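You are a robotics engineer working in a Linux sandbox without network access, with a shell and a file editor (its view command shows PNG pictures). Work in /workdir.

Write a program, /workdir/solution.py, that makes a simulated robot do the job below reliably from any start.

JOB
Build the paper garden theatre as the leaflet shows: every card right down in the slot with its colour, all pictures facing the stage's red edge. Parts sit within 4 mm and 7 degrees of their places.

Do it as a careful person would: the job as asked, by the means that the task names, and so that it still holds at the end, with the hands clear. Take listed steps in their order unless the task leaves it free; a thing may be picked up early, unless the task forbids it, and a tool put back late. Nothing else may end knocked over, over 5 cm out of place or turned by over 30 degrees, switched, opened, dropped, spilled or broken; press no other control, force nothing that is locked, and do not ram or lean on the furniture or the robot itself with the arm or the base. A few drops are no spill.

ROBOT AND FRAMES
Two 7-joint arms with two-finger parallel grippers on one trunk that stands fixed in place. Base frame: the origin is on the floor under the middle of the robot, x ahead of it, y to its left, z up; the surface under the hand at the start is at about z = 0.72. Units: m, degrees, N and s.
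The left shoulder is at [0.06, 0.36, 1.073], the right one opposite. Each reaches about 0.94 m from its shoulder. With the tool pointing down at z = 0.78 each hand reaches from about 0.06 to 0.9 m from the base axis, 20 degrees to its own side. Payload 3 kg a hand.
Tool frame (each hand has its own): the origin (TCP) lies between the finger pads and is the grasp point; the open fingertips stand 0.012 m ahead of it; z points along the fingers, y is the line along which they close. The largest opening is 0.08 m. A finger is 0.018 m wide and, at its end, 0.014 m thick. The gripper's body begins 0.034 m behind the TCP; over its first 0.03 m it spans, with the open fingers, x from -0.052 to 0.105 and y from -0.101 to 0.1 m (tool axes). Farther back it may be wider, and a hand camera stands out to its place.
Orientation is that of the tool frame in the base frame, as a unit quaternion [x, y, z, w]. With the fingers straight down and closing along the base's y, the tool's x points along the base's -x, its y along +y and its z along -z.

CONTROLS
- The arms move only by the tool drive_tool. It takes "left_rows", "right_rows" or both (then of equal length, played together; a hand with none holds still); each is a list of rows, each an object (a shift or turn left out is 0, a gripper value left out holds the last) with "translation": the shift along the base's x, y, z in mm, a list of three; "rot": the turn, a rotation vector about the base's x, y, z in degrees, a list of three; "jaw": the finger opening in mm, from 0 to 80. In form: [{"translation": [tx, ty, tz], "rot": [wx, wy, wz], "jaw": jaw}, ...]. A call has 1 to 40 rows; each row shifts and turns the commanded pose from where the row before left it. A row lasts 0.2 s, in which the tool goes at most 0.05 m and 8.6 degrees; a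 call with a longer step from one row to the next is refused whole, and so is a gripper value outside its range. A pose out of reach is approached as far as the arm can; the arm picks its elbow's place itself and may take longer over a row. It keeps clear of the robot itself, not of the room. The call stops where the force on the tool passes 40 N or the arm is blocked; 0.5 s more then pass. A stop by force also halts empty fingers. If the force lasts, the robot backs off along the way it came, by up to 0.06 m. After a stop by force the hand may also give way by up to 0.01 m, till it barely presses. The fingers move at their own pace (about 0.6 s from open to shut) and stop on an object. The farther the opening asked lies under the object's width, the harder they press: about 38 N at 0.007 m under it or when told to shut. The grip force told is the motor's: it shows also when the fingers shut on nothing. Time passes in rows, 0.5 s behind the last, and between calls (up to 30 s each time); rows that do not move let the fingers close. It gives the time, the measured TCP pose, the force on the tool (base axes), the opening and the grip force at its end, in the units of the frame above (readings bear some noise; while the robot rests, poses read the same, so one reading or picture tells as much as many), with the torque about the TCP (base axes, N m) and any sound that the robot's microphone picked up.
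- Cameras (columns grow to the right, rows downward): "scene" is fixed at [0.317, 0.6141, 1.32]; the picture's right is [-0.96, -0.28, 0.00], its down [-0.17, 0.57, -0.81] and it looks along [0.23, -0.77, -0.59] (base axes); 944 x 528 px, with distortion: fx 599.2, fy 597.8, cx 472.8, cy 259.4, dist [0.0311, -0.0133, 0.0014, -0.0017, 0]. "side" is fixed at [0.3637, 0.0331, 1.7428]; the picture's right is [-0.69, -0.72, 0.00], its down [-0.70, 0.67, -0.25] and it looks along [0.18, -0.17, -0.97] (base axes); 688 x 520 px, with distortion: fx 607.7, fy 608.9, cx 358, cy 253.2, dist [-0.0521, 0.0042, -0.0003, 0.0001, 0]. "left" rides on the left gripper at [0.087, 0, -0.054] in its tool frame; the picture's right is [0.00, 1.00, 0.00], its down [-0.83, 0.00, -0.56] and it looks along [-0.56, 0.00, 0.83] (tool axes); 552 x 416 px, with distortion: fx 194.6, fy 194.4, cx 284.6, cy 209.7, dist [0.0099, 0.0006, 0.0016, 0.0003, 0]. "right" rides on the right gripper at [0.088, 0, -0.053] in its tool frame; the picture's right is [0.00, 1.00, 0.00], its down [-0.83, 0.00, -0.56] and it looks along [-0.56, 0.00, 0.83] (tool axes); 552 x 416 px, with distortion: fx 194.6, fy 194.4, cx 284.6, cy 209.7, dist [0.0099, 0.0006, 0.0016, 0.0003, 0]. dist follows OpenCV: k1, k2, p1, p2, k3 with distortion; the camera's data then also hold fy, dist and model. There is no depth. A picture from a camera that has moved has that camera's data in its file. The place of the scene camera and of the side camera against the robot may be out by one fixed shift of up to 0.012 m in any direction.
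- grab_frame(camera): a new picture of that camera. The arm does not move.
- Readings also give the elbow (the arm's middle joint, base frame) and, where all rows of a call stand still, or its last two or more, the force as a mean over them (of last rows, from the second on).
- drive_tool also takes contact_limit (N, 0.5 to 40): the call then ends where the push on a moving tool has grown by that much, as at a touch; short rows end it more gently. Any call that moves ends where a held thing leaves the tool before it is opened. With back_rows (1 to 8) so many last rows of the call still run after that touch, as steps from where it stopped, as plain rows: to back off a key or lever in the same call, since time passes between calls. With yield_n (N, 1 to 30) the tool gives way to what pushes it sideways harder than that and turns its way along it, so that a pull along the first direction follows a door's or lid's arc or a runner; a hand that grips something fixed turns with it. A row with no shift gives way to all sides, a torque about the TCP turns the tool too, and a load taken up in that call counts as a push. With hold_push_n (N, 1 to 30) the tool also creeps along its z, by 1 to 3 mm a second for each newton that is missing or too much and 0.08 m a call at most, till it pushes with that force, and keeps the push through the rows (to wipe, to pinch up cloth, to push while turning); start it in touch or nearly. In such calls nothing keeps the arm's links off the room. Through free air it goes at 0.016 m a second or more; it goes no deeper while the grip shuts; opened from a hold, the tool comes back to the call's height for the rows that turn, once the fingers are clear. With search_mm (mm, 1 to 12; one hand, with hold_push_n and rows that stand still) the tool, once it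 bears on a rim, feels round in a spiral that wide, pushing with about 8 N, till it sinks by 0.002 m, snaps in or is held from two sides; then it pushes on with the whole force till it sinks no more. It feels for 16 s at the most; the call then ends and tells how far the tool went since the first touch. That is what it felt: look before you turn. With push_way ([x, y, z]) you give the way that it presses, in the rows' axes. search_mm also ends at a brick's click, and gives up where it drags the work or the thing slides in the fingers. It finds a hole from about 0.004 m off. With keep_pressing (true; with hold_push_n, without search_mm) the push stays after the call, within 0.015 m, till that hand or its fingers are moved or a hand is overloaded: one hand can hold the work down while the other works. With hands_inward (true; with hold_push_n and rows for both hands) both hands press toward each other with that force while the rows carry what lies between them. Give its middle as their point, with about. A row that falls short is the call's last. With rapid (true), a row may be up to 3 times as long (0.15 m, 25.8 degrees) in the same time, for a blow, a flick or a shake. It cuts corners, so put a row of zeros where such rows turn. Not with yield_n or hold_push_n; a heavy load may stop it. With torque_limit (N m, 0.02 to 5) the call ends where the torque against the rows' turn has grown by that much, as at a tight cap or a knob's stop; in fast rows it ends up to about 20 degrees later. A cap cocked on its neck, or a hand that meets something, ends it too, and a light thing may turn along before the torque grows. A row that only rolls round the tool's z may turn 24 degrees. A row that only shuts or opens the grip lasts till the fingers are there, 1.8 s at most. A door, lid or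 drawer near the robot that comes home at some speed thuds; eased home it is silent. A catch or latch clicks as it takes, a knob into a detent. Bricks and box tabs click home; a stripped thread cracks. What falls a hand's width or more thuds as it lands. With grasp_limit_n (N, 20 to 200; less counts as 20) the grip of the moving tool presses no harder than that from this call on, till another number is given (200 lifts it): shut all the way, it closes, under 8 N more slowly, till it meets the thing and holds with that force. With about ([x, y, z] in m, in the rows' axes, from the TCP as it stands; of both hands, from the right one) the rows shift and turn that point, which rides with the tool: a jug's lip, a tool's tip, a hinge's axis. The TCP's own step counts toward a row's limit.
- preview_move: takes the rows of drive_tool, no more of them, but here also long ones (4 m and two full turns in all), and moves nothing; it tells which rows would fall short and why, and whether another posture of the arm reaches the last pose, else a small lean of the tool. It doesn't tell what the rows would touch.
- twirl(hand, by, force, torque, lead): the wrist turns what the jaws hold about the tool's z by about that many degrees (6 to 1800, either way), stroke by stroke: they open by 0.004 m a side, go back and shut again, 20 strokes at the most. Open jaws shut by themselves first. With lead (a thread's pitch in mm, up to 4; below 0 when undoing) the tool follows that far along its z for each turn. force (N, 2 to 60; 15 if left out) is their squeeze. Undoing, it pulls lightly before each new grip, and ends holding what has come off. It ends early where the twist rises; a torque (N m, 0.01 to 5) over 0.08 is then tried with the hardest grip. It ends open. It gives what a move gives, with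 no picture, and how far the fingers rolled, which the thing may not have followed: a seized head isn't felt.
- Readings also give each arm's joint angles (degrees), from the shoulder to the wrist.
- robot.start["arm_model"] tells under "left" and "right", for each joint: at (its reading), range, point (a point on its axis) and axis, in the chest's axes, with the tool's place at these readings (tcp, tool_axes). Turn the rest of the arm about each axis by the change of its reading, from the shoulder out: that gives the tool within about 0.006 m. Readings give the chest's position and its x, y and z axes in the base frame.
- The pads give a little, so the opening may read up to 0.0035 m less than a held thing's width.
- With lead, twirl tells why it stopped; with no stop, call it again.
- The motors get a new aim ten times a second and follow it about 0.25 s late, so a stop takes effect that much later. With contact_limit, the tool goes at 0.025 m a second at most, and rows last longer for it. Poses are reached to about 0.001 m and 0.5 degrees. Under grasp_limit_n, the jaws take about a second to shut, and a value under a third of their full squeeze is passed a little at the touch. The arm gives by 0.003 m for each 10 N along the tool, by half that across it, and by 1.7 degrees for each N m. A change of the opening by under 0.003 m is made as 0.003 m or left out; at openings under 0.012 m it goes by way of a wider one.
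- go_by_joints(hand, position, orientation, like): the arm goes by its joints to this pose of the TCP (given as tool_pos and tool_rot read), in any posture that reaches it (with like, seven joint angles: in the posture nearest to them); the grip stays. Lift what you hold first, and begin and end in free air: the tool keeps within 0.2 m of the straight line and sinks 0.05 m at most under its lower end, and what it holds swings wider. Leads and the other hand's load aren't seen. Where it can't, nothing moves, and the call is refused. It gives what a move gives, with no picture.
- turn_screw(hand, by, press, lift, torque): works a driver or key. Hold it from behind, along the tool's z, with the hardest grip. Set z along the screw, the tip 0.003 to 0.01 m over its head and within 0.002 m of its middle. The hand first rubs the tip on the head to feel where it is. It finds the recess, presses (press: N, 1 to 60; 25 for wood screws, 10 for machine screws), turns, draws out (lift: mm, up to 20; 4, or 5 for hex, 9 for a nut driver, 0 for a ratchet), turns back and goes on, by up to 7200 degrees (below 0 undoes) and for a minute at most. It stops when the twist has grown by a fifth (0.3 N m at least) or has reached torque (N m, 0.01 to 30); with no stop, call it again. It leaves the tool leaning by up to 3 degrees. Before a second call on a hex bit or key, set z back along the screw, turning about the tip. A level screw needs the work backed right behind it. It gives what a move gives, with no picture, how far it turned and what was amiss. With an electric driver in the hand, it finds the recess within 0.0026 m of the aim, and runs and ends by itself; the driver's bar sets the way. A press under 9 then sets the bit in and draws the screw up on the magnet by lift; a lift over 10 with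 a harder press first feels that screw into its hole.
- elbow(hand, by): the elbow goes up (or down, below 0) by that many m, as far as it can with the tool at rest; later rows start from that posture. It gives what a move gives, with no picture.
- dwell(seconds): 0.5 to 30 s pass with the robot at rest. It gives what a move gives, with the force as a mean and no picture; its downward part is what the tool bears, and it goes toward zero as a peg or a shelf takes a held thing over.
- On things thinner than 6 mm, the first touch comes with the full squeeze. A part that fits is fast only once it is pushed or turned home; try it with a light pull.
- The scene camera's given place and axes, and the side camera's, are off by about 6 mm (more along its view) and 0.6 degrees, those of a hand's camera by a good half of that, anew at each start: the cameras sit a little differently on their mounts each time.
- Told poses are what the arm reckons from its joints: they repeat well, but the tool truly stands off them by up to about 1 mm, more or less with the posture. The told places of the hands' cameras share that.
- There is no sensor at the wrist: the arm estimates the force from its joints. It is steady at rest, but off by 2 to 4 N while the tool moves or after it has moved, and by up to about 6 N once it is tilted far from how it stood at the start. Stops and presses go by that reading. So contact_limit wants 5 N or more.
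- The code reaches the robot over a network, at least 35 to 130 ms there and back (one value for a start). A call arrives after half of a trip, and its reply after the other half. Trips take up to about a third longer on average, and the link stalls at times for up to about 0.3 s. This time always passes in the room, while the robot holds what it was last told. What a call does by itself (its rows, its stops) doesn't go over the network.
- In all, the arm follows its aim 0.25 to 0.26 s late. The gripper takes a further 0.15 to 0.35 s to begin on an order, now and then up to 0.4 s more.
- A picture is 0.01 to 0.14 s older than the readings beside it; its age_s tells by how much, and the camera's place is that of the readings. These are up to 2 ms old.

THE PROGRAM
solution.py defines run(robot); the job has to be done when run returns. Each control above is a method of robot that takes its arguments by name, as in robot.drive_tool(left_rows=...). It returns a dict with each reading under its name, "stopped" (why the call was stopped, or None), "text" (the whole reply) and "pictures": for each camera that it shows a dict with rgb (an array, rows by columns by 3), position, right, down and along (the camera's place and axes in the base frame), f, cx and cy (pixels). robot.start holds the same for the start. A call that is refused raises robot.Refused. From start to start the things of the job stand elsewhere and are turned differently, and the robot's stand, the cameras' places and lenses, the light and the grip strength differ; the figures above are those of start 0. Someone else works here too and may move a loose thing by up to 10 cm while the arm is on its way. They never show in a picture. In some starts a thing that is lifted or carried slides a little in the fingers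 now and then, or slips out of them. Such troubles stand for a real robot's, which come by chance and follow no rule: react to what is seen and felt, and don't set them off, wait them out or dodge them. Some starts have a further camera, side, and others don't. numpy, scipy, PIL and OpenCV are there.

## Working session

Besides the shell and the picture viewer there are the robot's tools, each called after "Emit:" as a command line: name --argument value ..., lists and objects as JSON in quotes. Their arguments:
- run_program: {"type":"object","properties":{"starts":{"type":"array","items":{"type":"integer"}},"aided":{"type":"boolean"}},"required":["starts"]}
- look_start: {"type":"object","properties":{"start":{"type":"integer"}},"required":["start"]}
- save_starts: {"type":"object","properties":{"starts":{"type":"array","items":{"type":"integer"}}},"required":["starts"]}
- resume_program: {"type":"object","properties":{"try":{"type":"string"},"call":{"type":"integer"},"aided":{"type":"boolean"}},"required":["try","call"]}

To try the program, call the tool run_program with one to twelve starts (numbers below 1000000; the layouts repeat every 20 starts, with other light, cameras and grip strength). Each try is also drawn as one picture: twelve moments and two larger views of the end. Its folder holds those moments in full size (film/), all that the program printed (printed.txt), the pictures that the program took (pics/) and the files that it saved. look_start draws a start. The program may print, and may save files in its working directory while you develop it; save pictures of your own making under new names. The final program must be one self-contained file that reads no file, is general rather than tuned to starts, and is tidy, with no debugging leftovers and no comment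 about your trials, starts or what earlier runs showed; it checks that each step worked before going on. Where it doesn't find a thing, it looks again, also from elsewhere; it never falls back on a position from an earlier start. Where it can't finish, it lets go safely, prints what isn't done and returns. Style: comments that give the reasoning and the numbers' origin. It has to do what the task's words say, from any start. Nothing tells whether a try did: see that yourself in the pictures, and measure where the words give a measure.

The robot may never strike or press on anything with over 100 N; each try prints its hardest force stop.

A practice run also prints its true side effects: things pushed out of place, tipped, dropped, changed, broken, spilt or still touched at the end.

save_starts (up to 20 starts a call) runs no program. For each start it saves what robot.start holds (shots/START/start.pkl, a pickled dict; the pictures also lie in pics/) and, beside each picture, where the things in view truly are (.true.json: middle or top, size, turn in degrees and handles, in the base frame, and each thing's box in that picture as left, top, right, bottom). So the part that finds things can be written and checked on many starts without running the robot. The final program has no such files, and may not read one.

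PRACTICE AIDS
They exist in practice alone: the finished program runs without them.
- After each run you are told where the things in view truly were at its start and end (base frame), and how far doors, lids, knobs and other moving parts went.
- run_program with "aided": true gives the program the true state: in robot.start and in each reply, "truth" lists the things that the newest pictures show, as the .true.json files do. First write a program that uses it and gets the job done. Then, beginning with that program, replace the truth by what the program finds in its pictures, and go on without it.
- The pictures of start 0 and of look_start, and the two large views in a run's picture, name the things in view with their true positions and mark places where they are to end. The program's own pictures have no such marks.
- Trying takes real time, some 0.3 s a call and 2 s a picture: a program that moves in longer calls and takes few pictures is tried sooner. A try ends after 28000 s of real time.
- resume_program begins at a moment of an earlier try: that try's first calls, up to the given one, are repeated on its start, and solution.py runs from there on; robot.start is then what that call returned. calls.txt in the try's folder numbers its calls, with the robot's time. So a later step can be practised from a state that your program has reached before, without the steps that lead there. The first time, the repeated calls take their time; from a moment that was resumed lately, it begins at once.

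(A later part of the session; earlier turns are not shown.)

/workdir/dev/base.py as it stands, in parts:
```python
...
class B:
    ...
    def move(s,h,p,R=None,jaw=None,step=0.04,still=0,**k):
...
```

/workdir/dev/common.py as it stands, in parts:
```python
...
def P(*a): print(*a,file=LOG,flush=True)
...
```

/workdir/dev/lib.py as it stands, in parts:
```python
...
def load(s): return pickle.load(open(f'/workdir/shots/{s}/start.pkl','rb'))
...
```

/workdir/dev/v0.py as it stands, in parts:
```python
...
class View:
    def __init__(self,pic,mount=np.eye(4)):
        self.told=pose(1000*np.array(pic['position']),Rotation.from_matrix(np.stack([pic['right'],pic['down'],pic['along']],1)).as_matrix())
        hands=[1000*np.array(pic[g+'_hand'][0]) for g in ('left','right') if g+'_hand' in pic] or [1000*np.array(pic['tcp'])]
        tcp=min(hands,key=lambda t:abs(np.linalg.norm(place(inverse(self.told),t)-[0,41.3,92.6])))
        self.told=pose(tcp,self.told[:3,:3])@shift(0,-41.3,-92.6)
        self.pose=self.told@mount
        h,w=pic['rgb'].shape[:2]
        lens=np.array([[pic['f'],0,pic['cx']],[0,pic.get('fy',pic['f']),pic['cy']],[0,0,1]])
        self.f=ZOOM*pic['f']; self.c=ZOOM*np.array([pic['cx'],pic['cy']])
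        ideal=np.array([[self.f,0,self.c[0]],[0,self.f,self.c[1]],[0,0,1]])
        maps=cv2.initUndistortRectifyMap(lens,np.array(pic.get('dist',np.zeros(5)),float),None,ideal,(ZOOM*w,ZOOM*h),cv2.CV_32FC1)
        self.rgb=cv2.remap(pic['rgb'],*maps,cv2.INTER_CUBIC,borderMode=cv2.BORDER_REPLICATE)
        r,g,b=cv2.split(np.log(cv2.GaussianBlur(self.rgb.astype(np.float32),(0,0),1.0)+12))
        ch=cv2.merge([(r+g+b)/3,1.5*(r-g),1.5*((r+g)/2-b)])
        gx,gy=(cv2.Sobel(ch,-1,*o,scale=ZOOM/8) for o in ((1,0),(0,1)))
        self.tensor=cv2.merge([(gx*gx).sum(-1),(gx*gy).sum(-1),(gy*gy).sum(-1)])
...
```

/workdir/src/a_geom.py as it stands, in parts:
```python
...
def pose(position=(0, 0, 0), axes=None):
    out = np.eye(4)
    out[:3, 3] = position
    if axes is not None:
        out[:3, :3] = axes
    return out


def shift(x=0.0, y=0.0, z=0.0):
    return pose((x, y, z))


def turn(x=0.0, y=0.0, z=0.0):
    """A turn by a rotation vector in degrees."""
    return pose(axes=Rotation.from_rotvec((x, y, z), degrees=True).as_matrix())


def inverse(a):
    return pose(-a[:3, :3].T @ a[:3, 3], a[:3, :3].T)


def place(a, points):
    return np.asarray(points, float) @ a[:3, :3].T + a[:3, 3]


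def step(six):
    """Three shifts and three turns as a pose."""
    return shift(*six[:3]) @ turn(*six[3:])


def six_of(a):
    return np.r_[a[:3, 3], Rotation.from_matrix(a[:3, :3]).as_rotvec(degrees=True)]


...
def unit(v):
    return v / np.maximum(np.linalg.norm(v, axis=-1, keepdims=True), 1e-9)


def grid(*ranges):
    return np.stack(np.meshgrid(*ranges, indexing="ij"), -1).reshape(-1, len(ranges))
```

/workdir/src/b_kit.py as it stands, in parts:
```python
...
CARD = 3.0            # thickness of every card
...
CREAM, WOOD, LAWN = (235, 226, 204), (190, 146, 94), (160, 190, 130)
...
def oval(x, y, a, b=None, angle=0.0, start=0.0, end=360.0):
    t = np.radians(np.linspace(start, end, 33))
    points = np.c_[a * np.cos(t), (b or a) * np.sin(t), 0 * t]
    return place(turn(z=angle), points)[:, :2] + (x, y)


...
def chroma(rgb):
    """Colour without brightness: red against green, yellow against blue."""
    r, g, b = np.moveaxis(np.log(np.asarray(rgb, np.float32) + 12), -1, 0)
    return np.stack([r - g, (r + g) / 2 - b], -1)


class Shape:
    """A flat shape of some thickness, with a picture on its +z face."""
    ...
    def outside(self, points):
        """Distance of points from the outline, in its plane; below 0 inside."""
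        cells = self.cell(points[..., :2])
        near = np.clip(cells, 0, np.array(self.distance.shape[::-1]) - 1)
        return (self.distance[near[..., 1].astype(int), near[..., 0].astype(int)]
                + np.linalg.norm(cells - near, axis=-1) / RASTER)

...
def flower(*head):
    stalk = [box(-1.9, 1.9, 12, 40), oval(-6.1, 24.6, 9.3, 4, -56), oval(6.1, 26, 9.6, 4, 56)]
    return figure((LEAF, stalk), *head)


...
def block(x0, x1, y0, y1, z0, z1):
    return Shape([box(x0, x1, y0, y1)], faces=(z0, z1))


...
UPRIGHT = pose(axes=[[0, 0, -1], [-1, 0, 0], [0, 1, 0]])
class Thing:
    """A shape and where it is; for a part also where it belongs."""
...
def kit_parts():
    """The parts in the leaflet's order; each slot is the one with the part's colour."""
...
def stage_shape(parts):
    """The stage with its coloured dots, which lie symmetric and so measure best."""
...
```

View /workdir/v/a.png

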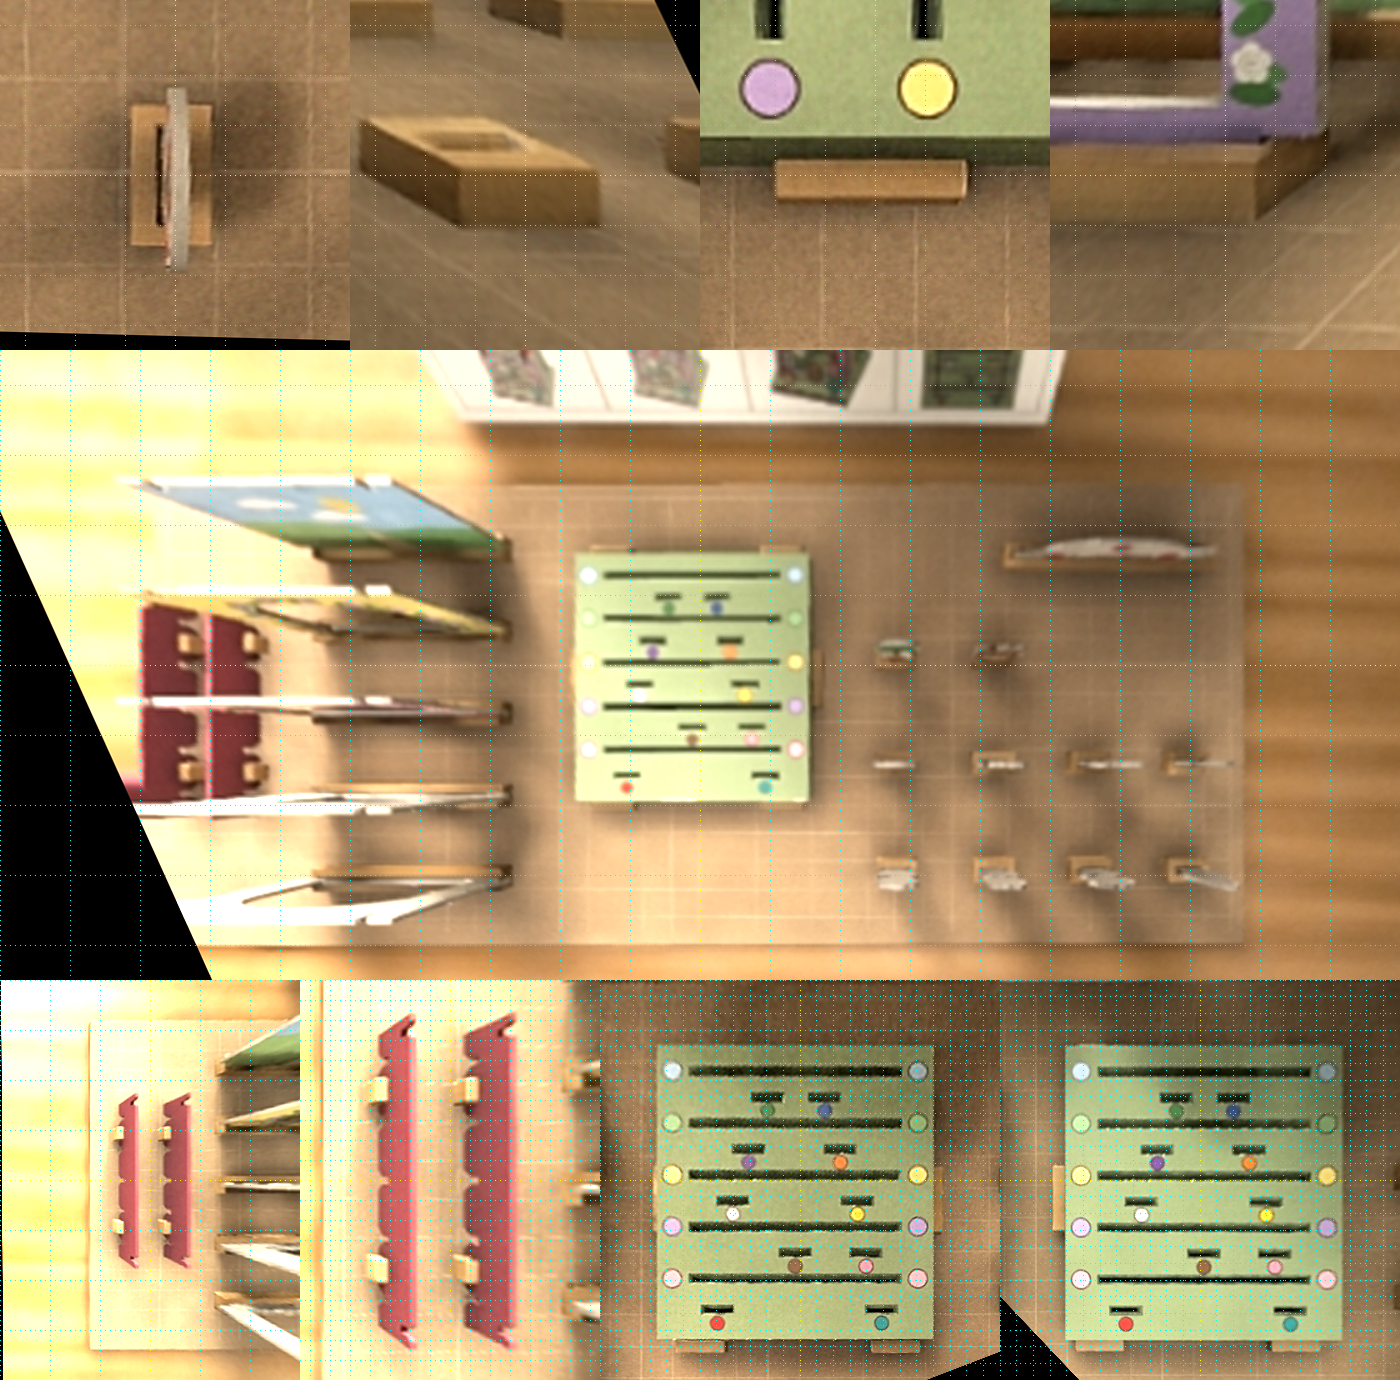

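```bash
cd /workdir; python3 - <<'EOF'
s=open('src/b_kit.py').read()
s=s.replace("oval(6.1, 26, 9.6, 4, 56)","oval(6.1, 26.2, 9.9, 4, 56)")
s+='''

# The gripper, in its tool frame, from the robot's description; a finger thickens
# from 14 mm at its pad toward its root. Profiles are drawn in the tool's y and z.
PROFILE = pose(axes=[[0, 0, 1], [1, 0, 0], [0, 1, 0]])
FINGERTIP = 12.0
FINGER = Shape([[(0, FINGERTIP), (14, FINGERTIP), (14, -4), (24, -20), (29, -34), (0, -34)]],
               faces=(-9.5, 9.5))
PALM = block(-101, 101, -100, -34, -33, 33)
BRACKETS = block(-32, 32, -95, -34, -52, 105)
WRIST = block(-60, 60, -270, -100, -60, 60)
PAD = np.array([(x, 0, z) for x in (-7, -3.5, 0, 3.5, 7) for z in (-3, 0, 3, 6, 9)], float)


def gripper(tool, jaw):
    """The solids of a gripper; its camera sits inside the last one."""
    fingers = [Thing("finger", FINGER, where=tool @ turn(z=side) @ shift(y=jaw / 2) @ PROFILE)
               for side in (0, 180)]
    return fingers + [Thing("hand", shape, where=tool @ PROFILE) for shape in (PALM, WRIST, BRACKETS)]
'''
open('src/b_kit.py','w').write(s)
EOF
cat > src/c_vision.py <<'EOF'


# ---------------------------------------------------------------------------
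# Seeing: known shapes are matched to the edges and colours of pictures
# ---------------------------------------------------------------------------

ZOOM = 2     # pictures are straightened at twice their size, for sub-pixel edges
COARSE = 4   # what hides what is kept for every fourth of those pixels


class View:
    """One picture from a hand's camera."""

    def __init__(self, picture, hand, tool):
        self.hand, self.tool = hand, tool
        axes = np.stack([picture[k] for k in ("right", "down", "along")], 1)
        # The camera's told axes are finer than the tool's, but its told place has
        # an error that doesn't turn with the hand: hang it on the tool's place.
        self.anchor = pose(tool[:3, 3], Rotation.from_matrix(axes).as_matrix())
        self.told_mount = shift(*place(inverse(self.anchor), 1000 * np.array(picture["position"])))
        self.pose = self.anchor @ self.told_mount
        self.white = np.zeros(2, np.float32)
        f, cx, cy = (picture[k] for k in ("f", "cx", "cy"))
        self.f, self.centre = ZOOM * f, np.float32([ZOOM * cx, ZOOM * cy])
        self.size = ZOOM * np.array(picture["rgb"].shape[1::-1])
        lens = np.array([[f, 0, cx], [0, picture.get("fy", f), cy], [0, 0, 1]])
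        ideal = np.array([[self.f, 0, ZOOM * cx], [0, self.f, ZOOM * cy], [0, 0, 1]])
        maps = cv2.initUndistortRectifyMap(lens, np.array(picture.get("dist", np.zeros(5)), float),
                                           None, ideal, self.size.tolist(), cv2.CV_32FC1)
        self.rgb = cv2.remap(np.ascontiguousarray(picture["rgb"]), *maps, cv2.INTER_CUBIC,
                             borderMode=cv2.BORDER_REPLICATE)
        smooth = cv2.GaussianBlur(self.rgb.astype(np.float32), (0, 0), 1.0)
        self.chroma = chroma(smooth)
        # Gradients of logarithms are the same in sun and shade; colour counts for
        # more than brightness, since shadows have little of it.
        layers = np.dstack([np.log(smooth + 12).mean(-1), 1.5 * self.chroma])
        gx, gy = (cv2.Sobel(layers, -1, *way, scale=ZOOM / 8) for way in ((1, 0), (0, 1)))
        xx, xy, yy = (gx * gx).sum(-1), (gx * gy).sum(-1), (gy * gy).sum(-1)
        self.strength = np.dstack([xx - yy, 2 * xy])
        # Edge direction as a doubled angle, of length 1 for any clear edge; 0.045
        # per pixel is about three times the cameras' grain.
        way = self.strength / (xx + yy + 0.045 ** 2)[..., None]
        self.ways = {0: way}
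        self.depth = None

    def edge_ways(self, blur):
        if blur not in self.ways:
            self.ways[blur] = cv2.GaussianBlur(self.ways[0], (0, 0), blur) * np.hypot(1, blur / 3)
        return self.ways[blur]

    def cover(self, things):
        """Note how far each ray gets before one of these things stops it."""
        pixels = grid(*(np.arange(COARSE / 2, n, COARSE) for n in self.size[::-1]))[:, ::-1]
        rays = np.c_[(pixels - self.centre) / self.f, np.ones(len(pixels))].astype(np.float32)
        lengths = np.linalg.norm(rays, axis=1)
        depth = np.full(len(rays), 1e4, np.float32)
        for thing in things:
            shape, own = thing.shape, inverse(thing.pose) @ self.pose
            eye, middle = own[:3, 3], place(inverse(own), shape.middle)
            radius = np.hypot(shape.span, shape.faces[1] - shape.faces[0]) / 2
            tangent = np.sqrt(max(middle @ middle - radius ** 2, 0))
            near = np.flatnonzero((rays @ middle > tangent * lengths) | (tangent == 0))
            ways = rays[near] @ own[:3, :3].T + 1e-9
            ends = np.stack([(np.r_[corner, z] - eye) / ways
                             for corner, z in zip((shape.low, shape.high), shape.faces)])
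            first, last = np.maximum(ends.min(0).max(1), 1), ends.max(0).min(1)
            near, ways, first, last = (a[first < last] for a in (near, ways, first, last))
            for share in (0.02, 0.35, 0.65, 0.98):
                at = first + share * (last - first)
                hit = shape.outside(eye + ways * at[:, None]) < 0.5
                depth[near[hit]] = np.minimum(depth[near[hit]], at[hit])
        depth = depth.reshape(self.size[1] // COARSE, -1)
        self.depth = np.pad(cv2.erode(depth, np.ones((2, 2), np.uint8))[2:-2, 2:-2], 2)
        return self

    def project(self, points):
        """Pixels of points in the camera's frame, and which of them nothing hides."""
        pixels = (points[..., :2] * (self.f / np.maximum(points[..., 2:], 1)) + self.centre)
        pixels = np.clip(pixels, -9, 9999).astype(np.float32)
        limit = cv2.remap(self.depth, pixels / COARSE - 0.5, None, cv2.INTER_NEAREST)
        return pixels, (points[..., 2] < limit + 1) & (points[..., 2] > 25)


def sample(image, pixels):
    return cv2.remap(image, pixels, None, cv2.INTER_LINEAR)


def likeness(seen, colour):
    """1 for the same colour, 0 for another. Strong colours fade most in glare."""
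    spread = 0.17 + 0.22 * np.linalg.norm(colour, axis=-1)
    return np.exp(-((seen - colour) ** 2).sum(-1) / (2 * spread ** 2))


def rate(shape, poses, views, blur=0):
    """For each pose: how well edges agree, how well colours do, and the share that shows.

    Edges give 0 for chance and near 1 for a clean outline. Colours count against
    wood, the colour of board, holders and table alike.
    """
    points, ways, printed = shape.edges["coarse" if blur else "fine"]
    points, ways, spots = (np.float32(a.T) for a in (points, ways, shape.spots))
    sums = np.zeros((6, len(poses)), np.float32)
    for view, start in itertools.product(views, range(0, len(poses), 2000)):
        own = np.float32(inverse(view.pose) @ poses[start:start + 2000])
        middle = own[:, :3, :3] @ np.float32(shape.middle) + own[:, :3, 3]
        inside = np.flatnonzero(np.abs(middle[:, :2]).max(1) < 1.5 * middle[:, 2])
        if not len(inside):
            continue
        own, rows = own[inside], start + inside
        front = (own[:, :3, 2] * middle[inside]).sum(1) < 0
        face = own[:, :3, 3] + own[:, :3, 2] * np.float32(np.where(front, *shape.faces[::-1]))[:, None]
        at = (own[:, :3, :2] @ points + face[..., None]).transpose(0, 2, 1)
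        way = own[:, :3, :2] @ ways
        pixels, shows = view.project(at)
        far = np.maximum(at[..., 2], 25)
        dx, dy = ((way[:, i] - at[..., i] / far * way[:, 2]) / far for i in (0, 1))
        length = np.sqrt(dx * dx + dy * dy) + 1e-9
        seen = sample(view.edge_ways(blur), pixels)
        agree = (seen[..., 0] * (dy * dy - dx * dx) - 2 * seen[..., 1] * dx * dy) / length ** 2
        # Near and square views count most, as they show the most pixels of the shape.
        weight = (length * (front[:, None] | ~printed)) ** 2 * 1e4
        sums[0, rows] += (agree * weight * shows).sum(1)
        sums[1, rows] += (weight * shows).sum(1)
        sums[2, rows] += weight.sum(1)
        pixels, shows = view.project((own[:, :3, :2] @ spots + face[..., None]).transpose(0, 2, 1))
        seen = sample(view.chroma, pixels) - view.white
        wanted = np.where(front[:, None, None], shape.colours, shape.back)
        agree = likeness(seen, wanted) - likeness(seen, chroma(WOOD)) * (1 - likeness(wanted, chroma(WOOD)))
        area = np.abs((own[:, :3, 2] * middle[inside]).sum(1)) / (middle[inside] ** 2).sum(1) ** 1.5
        sums[3, rows] += (agree * shows).mean(1) * area * 1e4
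        sums[4, rows] += shows.mean(1) * area * 1e4
        sums[5, rows] += area * 1e4
    # A pose can't win by hiding most of itself, or by lying where views are poor.
    edges = sums[0] / (np.maximum(sums[1], 0.4 * sums[2]) + 0.05 * len(printed))
    colours = sums[3] / (np.maximum(sums[4], 0.4 * sums[5]) + 0.03)
    return edges, colours, sums[1] / (sums[2] + 1e-6)


def merit(shape, poses, views, blur=0):
    edges, colours, _ = rate(shape, poses, views, blur)
    return edges + 0.5 * colours


def jiggled(shape, poses, sixes):
    """Poses shifted and turned about the shape's middle, in its own axes."""
    steps = np.tile(np.eye(4), sixes.shape[:-1] + (1, 1))
    turns = Rotation.from_rotvec(sixes[..., 3:].reshape(-1, 3), degrees=True).as_matrix()
    steps[..., :3, :3] = turns.reshape(sixes.shape[:-1] + (3, 3))
    steps[..., :3, 3] = sixes[..., :3] + shape.middle - steps[..., :3, :3] @ shape.middle
    return poses @ steps


def climb(shape, poses, views, spread, blurs=(5, 5, 3, 3, 2, 2, 1, 0, 0), tries=80):
    """Improve several poses at once by ever smaller random steps; best first."""
    dice = np.random.default_rng(0)
    poses = np.array(poses)
    for i, blur in enumerate(blurs):
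        sixes = dice.normal(size=(len(poses), tries, 6)) * spread * 0.15 ** (i / len(blurs))
        sixes[:, 0] = 0
        tried = jiggled(shape, poses[:, None], sixes)
        merits = merit(shape, tried.reshape(-1, 4, 4), views, blur).reshape(-1, tries)
        poses, merits = tried[np.arange(len(poses)), merits.argmax(1)], merits.max(1)
    order = np.argsort(-merits)
    return poses[order], merits[order]


def best_apart(shape, poses, merits, count, apart):
    """The best poses, leaving out those that lie within 'apart' mm of a better one."""
    order = np.argsort(-merits)[:200 * count]
    marks = np.array([np.r_[shape.low, 0, 1], np.r_[shape.high, 0, 1], np.r_[shape.middle, 1]])
    spots = poses[order][:, :3] @ marks.T
    free, kept = np.ones(len(order), bool), []
    while free.any() and len(kept) < count:
        kept.append(np.argmax(free))
        free &= np.linalg.norm(spots - spots[kept[-1]], axis=1).max(1) > apart
    return poses[order[kept]]


def edge_offsets(shape, where, view, reach):
    """How many pixels beside the shape's edges the picture has them, with weights and
    with the change of these offsets for each of the six ways that the shape can move."""
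    points, ways, printed = shape.edges["fine"]
    own = inverse(view.pose) @ where
    eye = inverse(own)[:3, 3]
    near, far = shape.faces[::-1] if eye[2] > shape.middle[2] else shape.faces
    # The near face shows its whole rim; of the far face only the rim behind a wall
    # that is turned to the camera shows, and a board's shadow blurs a thick one.
    outward = np.c_[ways[:, 1], -ways[:, 0]]
    outward *= np.sign(shape.outside(points + outward) - shape.outside(points - outward))[:, None]
    behind = ~printed & (((eye[:2] - points) * outward).sum(1) > 0) & (abs(far - near) <= CARD)
    ahead = ~printed | (near > far)
    points = np.vstack([np.c_[points[pick], np.full(pick.sum(), z)]
                        for pick, z in ((ahead, near), (behind, far))])
    at, way = place(own, points), np.vstack([ways[ahead], ways[behind]]) @ own[:3, :2].T
    pixels, shows = (a[0] for a in view.project(at[None]))
    flat = at[:, :2] / np.maximum(at[:, 2:], 25)
    along = way[:, :2] - flat * way[:, 2:]
    normal = unit(np.c_[along[:, 1], -along[:, 0]])
    steps = np.linspace(-reach, reach, 17)
    seen = sample(view.strength, np.float32(pixels[:, None] + normal[:, None] * steps[:, None]))
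    nx, ny = normal[:, :1], normal[:, 1:]
    energy = np.maximum(seen[..., 0] * (nx * nx - ny * ny) + 2 * seen[..., 1] * nx * ny, 0)
    pull = energy ** 1.5 * np.exp(-(1.3 * steps / reach) ** 2) + 1e-12
    weights = shows * energy.max(1) / (energy.max(1) + 0.03 ** 2)
    weights *= np.minimum(np.linalg.norm(along, axis=1), 1)
    slope = np.c_[normal, -(normal * flat).sum(1)] * view.f / np.maximum(at[:, 2:], 25) @ own[:3, :3]
    return (pull @ steps / pull.sum(1), weights,
            np.c_[slope, np.radians(np.cross(points, slope))])


def fit(shape, guess, views, sigma, reaches=(6, 5, 4, 3, 3)):
    """Least squares on the edges, held to the guess by sigma (mm and degrees, own axes).
    Returns the pose and its covariance."""
    where, prior = guess, np.diag(1 / np.square(np.array(sigma, float)))
    for reach in reaches:
        offsets, weights, slopes = (np.concatenate(a) for a in zip(
            *[edge_offsets(shape, where, view, reach) for view in views]))
        strayed, change = six_of(inverse(guess) @ where), np.zeros(6)
        for scale in (0.4, 0.2, 0.2, 0.2):
            robust = weights / (1 + ((offsets - slopes @ change) / (scale * reach)) ** 2)
            known = slopes.T @ (slopes * robust[:, None]) + prior
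            change = np.linalg.solve(known, slopes.T @ (robust * offsets) - prior @ strayed)
        where = where @ step(change)
    return where, np.linalg.inv(known)


def hand_eye(shape, stage, views, mount):
    """The camera's place on its hand, and the stage's pose, from views of the stage.

    Half turns of the hand tell a shifted camera from a shifted stage, and leans tell
    its height. Told poses scatter by about 0.3 mm and 0.05 degrees between postures.
    """
    guess, values = (mount, stage), np.zeros(12)
    for reaches in ((20, 16, 12, 10, 8, 6, 5, 4, 3), (8, 6, 5, 4, 3, 3)):
        sights = []
        for view in views:
            view.pose = view.anchor @ mount
            where, spread = fit(shape, stage, [view], (8, 8, 8, 1, 1, 1), reaches)
            lever = np.eye(6)
            lever[:3, 3:] = np.radians(np.cross(np.eye(3), place(inverse(stage), view.tool[:3, 3])))
            spread += lever @ np.diag(np.repeat([0.3, 0.05], 3) ** 2) @ lever.T
            sights.append((view.anchor, inverse(view.pose) @ where,
                           np.linalg.cholesky(np.linalg.inv(spread)).T))

        def misfit(values):
            camera, back = guess[0] @ step(values[:6]), inverse(guess[1] @ step(values[6:]))
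            errors = [weight @ six_of(back @ anchor @ camera @ seen) for anchor, seen, weight in sights]
            # Mounts are off by some 4 mm and 0.4 degrees; the table is level.
            return np.r_[np.ravel(errors), values / (4, 4, 4, 0.4, 0.4, 0.4, 50, 50, 3, 0.15, 0.15, 50)]

        values = least_squares(misfit, values, loss="soft_l1").x
        mount, stage = guess[0] @ step(values[:6]), guess[1] @ step(values[6:])
    return mount, stage
EOF
cat > dev/h.py <<'EOF'
import sys,pickle,time,os
for f in ('a_geom','b_kit','c_vision'): exec(open(f'/workdir/src/{f}.py').read())
np.set_printoptions(precision=2,suppress=True,linewidth=200)
def save(name,rgb): cv2.imwrite(f'/workdir/v/{name}.png',np.clip(rgb,0,255).astype(np.uint8)[...,::-1])
def L(run,s,n): return pickle.load(open(f'/workdir/runs/{run:03d}_start{s}/{n}.pkl','rb'))
OFF={0:(0,0),1:(150,100),13:(150,100),2:(100,-100),3:(150,-50),4:(50,50),10:(50,50),5:(50,0),19:(50,0),6:(50,-50),7:(-50,0),8:(-50,-50),16:(-50,-50),9:(50,-100),11:(0,100),12:(0,100),14:(-50,100),15:(0,-100),17:(0,50),18:(150,50)}
def true_stage(s): o=OFF[s%20]; return shift(610+o[0],-120+o[1],743)
HOME={'bird':(-70,-208),'tree':(5,-140),'butterfly':(-70,-276),'lupin':(-145,-344),'tulip':(-145,-208),'daisy':(-145,-276),'watering can':(-70,-344),'toadstool':(-70,-140),'rose':(-145,-140),'gate':(5,-208),'backdrop':(82,200),'green arch':(-92,200),'yellow arch':(24,200),'purple arch':(-150,200),'pink arch':(-34,200),'right comb':(-30,315),'left comb':(-30,360),'sign':(75,-290)}
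def home(n,S): return S@shift(*HOME[n],-17)@(turn(z=90) if 'comb' in n else np.eye(4))@UPRIGHT
def V(run,s,n,h,M=None,things=()):
    p=L(run,s,n); hp=p[h+'_hand']; T=pose(1000*np.array(hp[0]),Rotation.from_quat(hp[1]).as_matrix())
    v=View(p,h,T); v.jaw=hp[2]*1000
    if M is not None: v.pose=v.anchor@M[0]; v.white=M[1]
    return v.cover(gripper(T,v.jaw)[:-1]+list(things))
def overlay(v,things,col=(0,255,255),gain=1.0):
    im=np.clip(v.rgb*gain,0,255).astype(np.uint8)
    for t in things:
        for r in t.shape.rings+t.shape.lines:
            c=place(inverse(v.pose)@t.pose,np.c_[r,np.full(len(r),t.shape.faces[1])])
            if c[:,2].min()>10: cv2.polylines(im,[np.int32(8*(c[:,:2]/c[:,2:]*v.f+v.centre))],True,col,1,cv2.LINE_AA,shift=3)
    return im
EOF
cat > dev/t5.py <<'EOF'
exec(open('dev/h.py').read())
parts=kit_parts(); st=stage_shape(parts); out={}
for s in (3,8,29,41,54):
    S0=true_stage(s)
    for p in parts: p.pose=home(p.name,S0)
    t=time.time(); v=V(7,s,'over','right')
    G=grid(np.arange(400,900,6),np.arange(-400,200,6),np.arange(0,360,6)); 
    poses=np.tile(np.eye(4,dtype=np.float32),(len(G),1,1)); c,sn=np.cos(np.radians(G[:,2])),np.sin(np.radians(G[:,2]))
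    poses[:,0,0]=poses[:,1,1]=c; poses[:,1,0]=sn; poses[:,0,1]=-sn; poses[:,:2,3]=G[:,:2]; poses[:,2,3]=743
    if s in (3,54):
        m=merit(st,poses,[v],4); P,mm=climb(st,best_apart(st,poses,m,12,15),[v],np.array([4,4,2,0,0,3]))
        print(s,'search',six_of(inverse(S0)@P[0]),mm,time.time()-t)
    for h in ('right','left'):
        t=time.time(); views=[V(7,s,f'cal_{h}{i}',h,things=parts[10:15]) for i in range(8)]; t1=time.time()
        M,S=hand_eye(st,S0,views,views[0].told_mount)
        ch=[]
        for v in views:
            v.pose=v.anchor@M; px,sh=v.project(place(inverse(v.pose)@S,np.c_[st.spots,0*st.spots[:,0]])[None]); ch.append(sample(v.chroma,px)[sh])
        W=np.median(np.vstack(ch),0)-chroma(LAWN); out[s,h]=(M,W)
        print(s,h,six_of(shift(0,41.3,92.6)@M),six_of(inverse(S0)@S),'white',W,np.array([np.median(c,0) for c in ch]).std(0),round(t1-t,1),round(time.time()-t1,1))
pickle.dump(out,open('dev/M7b.pkl','wb'))
EOF
python3 dev/t5.py
```

```text
3 search [ 1.88 -0.55  2.02  0.    0.   -0.14] [0.54 0.54 0.44 0.44 0.43 0.38 0.37 0.37 0.37 0.32 0.32 0.32] 6.324837684631348
3 right [ 1.27 -1.   -1.6   0.43 -0.01 -0.18] [-0.57  0.94  1.13  0.03  0.    0.12] white [ 0.09 -0.01] [0.   0.01] 1.5 0.2
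3 left [-1.46 -0.95 -7.61  0.19  0.2  -0.32] [-0.3   1.69  0.92  0.17 -0.1   0.39] white [0.12 0.02] [0.   0.01] 1.2 0.2
8 right [ 0.43  0.97 -3.4  -0.52  0.35  0.05] [-0.59  1.29  0.18  0.11 -0.03  0.02] white [0.14 0.07] [0.   0.01] 1.2 0.2
8 left [ 3.56  0.6   0.92 -0.17  0.07 -0.2 ] [-0.32  0.1  -0.19  0.06  0.01  0.16] white [0.1  0.02] [0. 0.] 1.0 0.2
29 right [ 4.88  2.36  2.14 -0.18 -0.15  0.23] [-0.4  -0.78  0.96  0.03  0.2  -0.06] white [0.12 0.  ] [0.   0.01] 1.1 0.3
29 left [-0.54 -1.48 -0.52 -0.16 -0.32  0.14] [-0.73  0.55  1.71  0.2   0.11 -0.02] white [ 0.08 -0.02] [0. 0.] 1.1 0.2
41 right [ 2.25 -0.64  1.24  0.15  0.16 -0.03] [ 0.1   0.17  1.15 -0.07 -0.04 -0.09] white [0.16 0.03] [0.   0.01] 1.1 0.2
41 left [ 2.1   4.54 -6.64 -0.01  0.3   0.03] [-0.14  0.15  1.1  -0.05 -0.05 -0.09] white [ 0.1  -0.01] [0.   0.01] 1.1 0.3
54 search [-0.78  0.42 -0.67  0.    0.    0.12] [0.65 0.64 0.64 0.46 0.46 0.41 0.4  0.4  0.38 0.38 0.38 0.38] 6.683776617050171
54 right [-0.24 -1.08 -2.59 -0.16  0.1  -0.05] [-0.61  0.08  0.35 -0.08  0.11  0.06] white [0.12 0.01] [0.   0.01] 1.2 0.2
54 left [ 4.07 -3.17  4.4  -0.02  0.01 -0.06] [-0.74 -0.38  0.41 -0.01  0.1  -0.04] white [0.11 0.  ] [0. 0.] 1.1 0.2
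```

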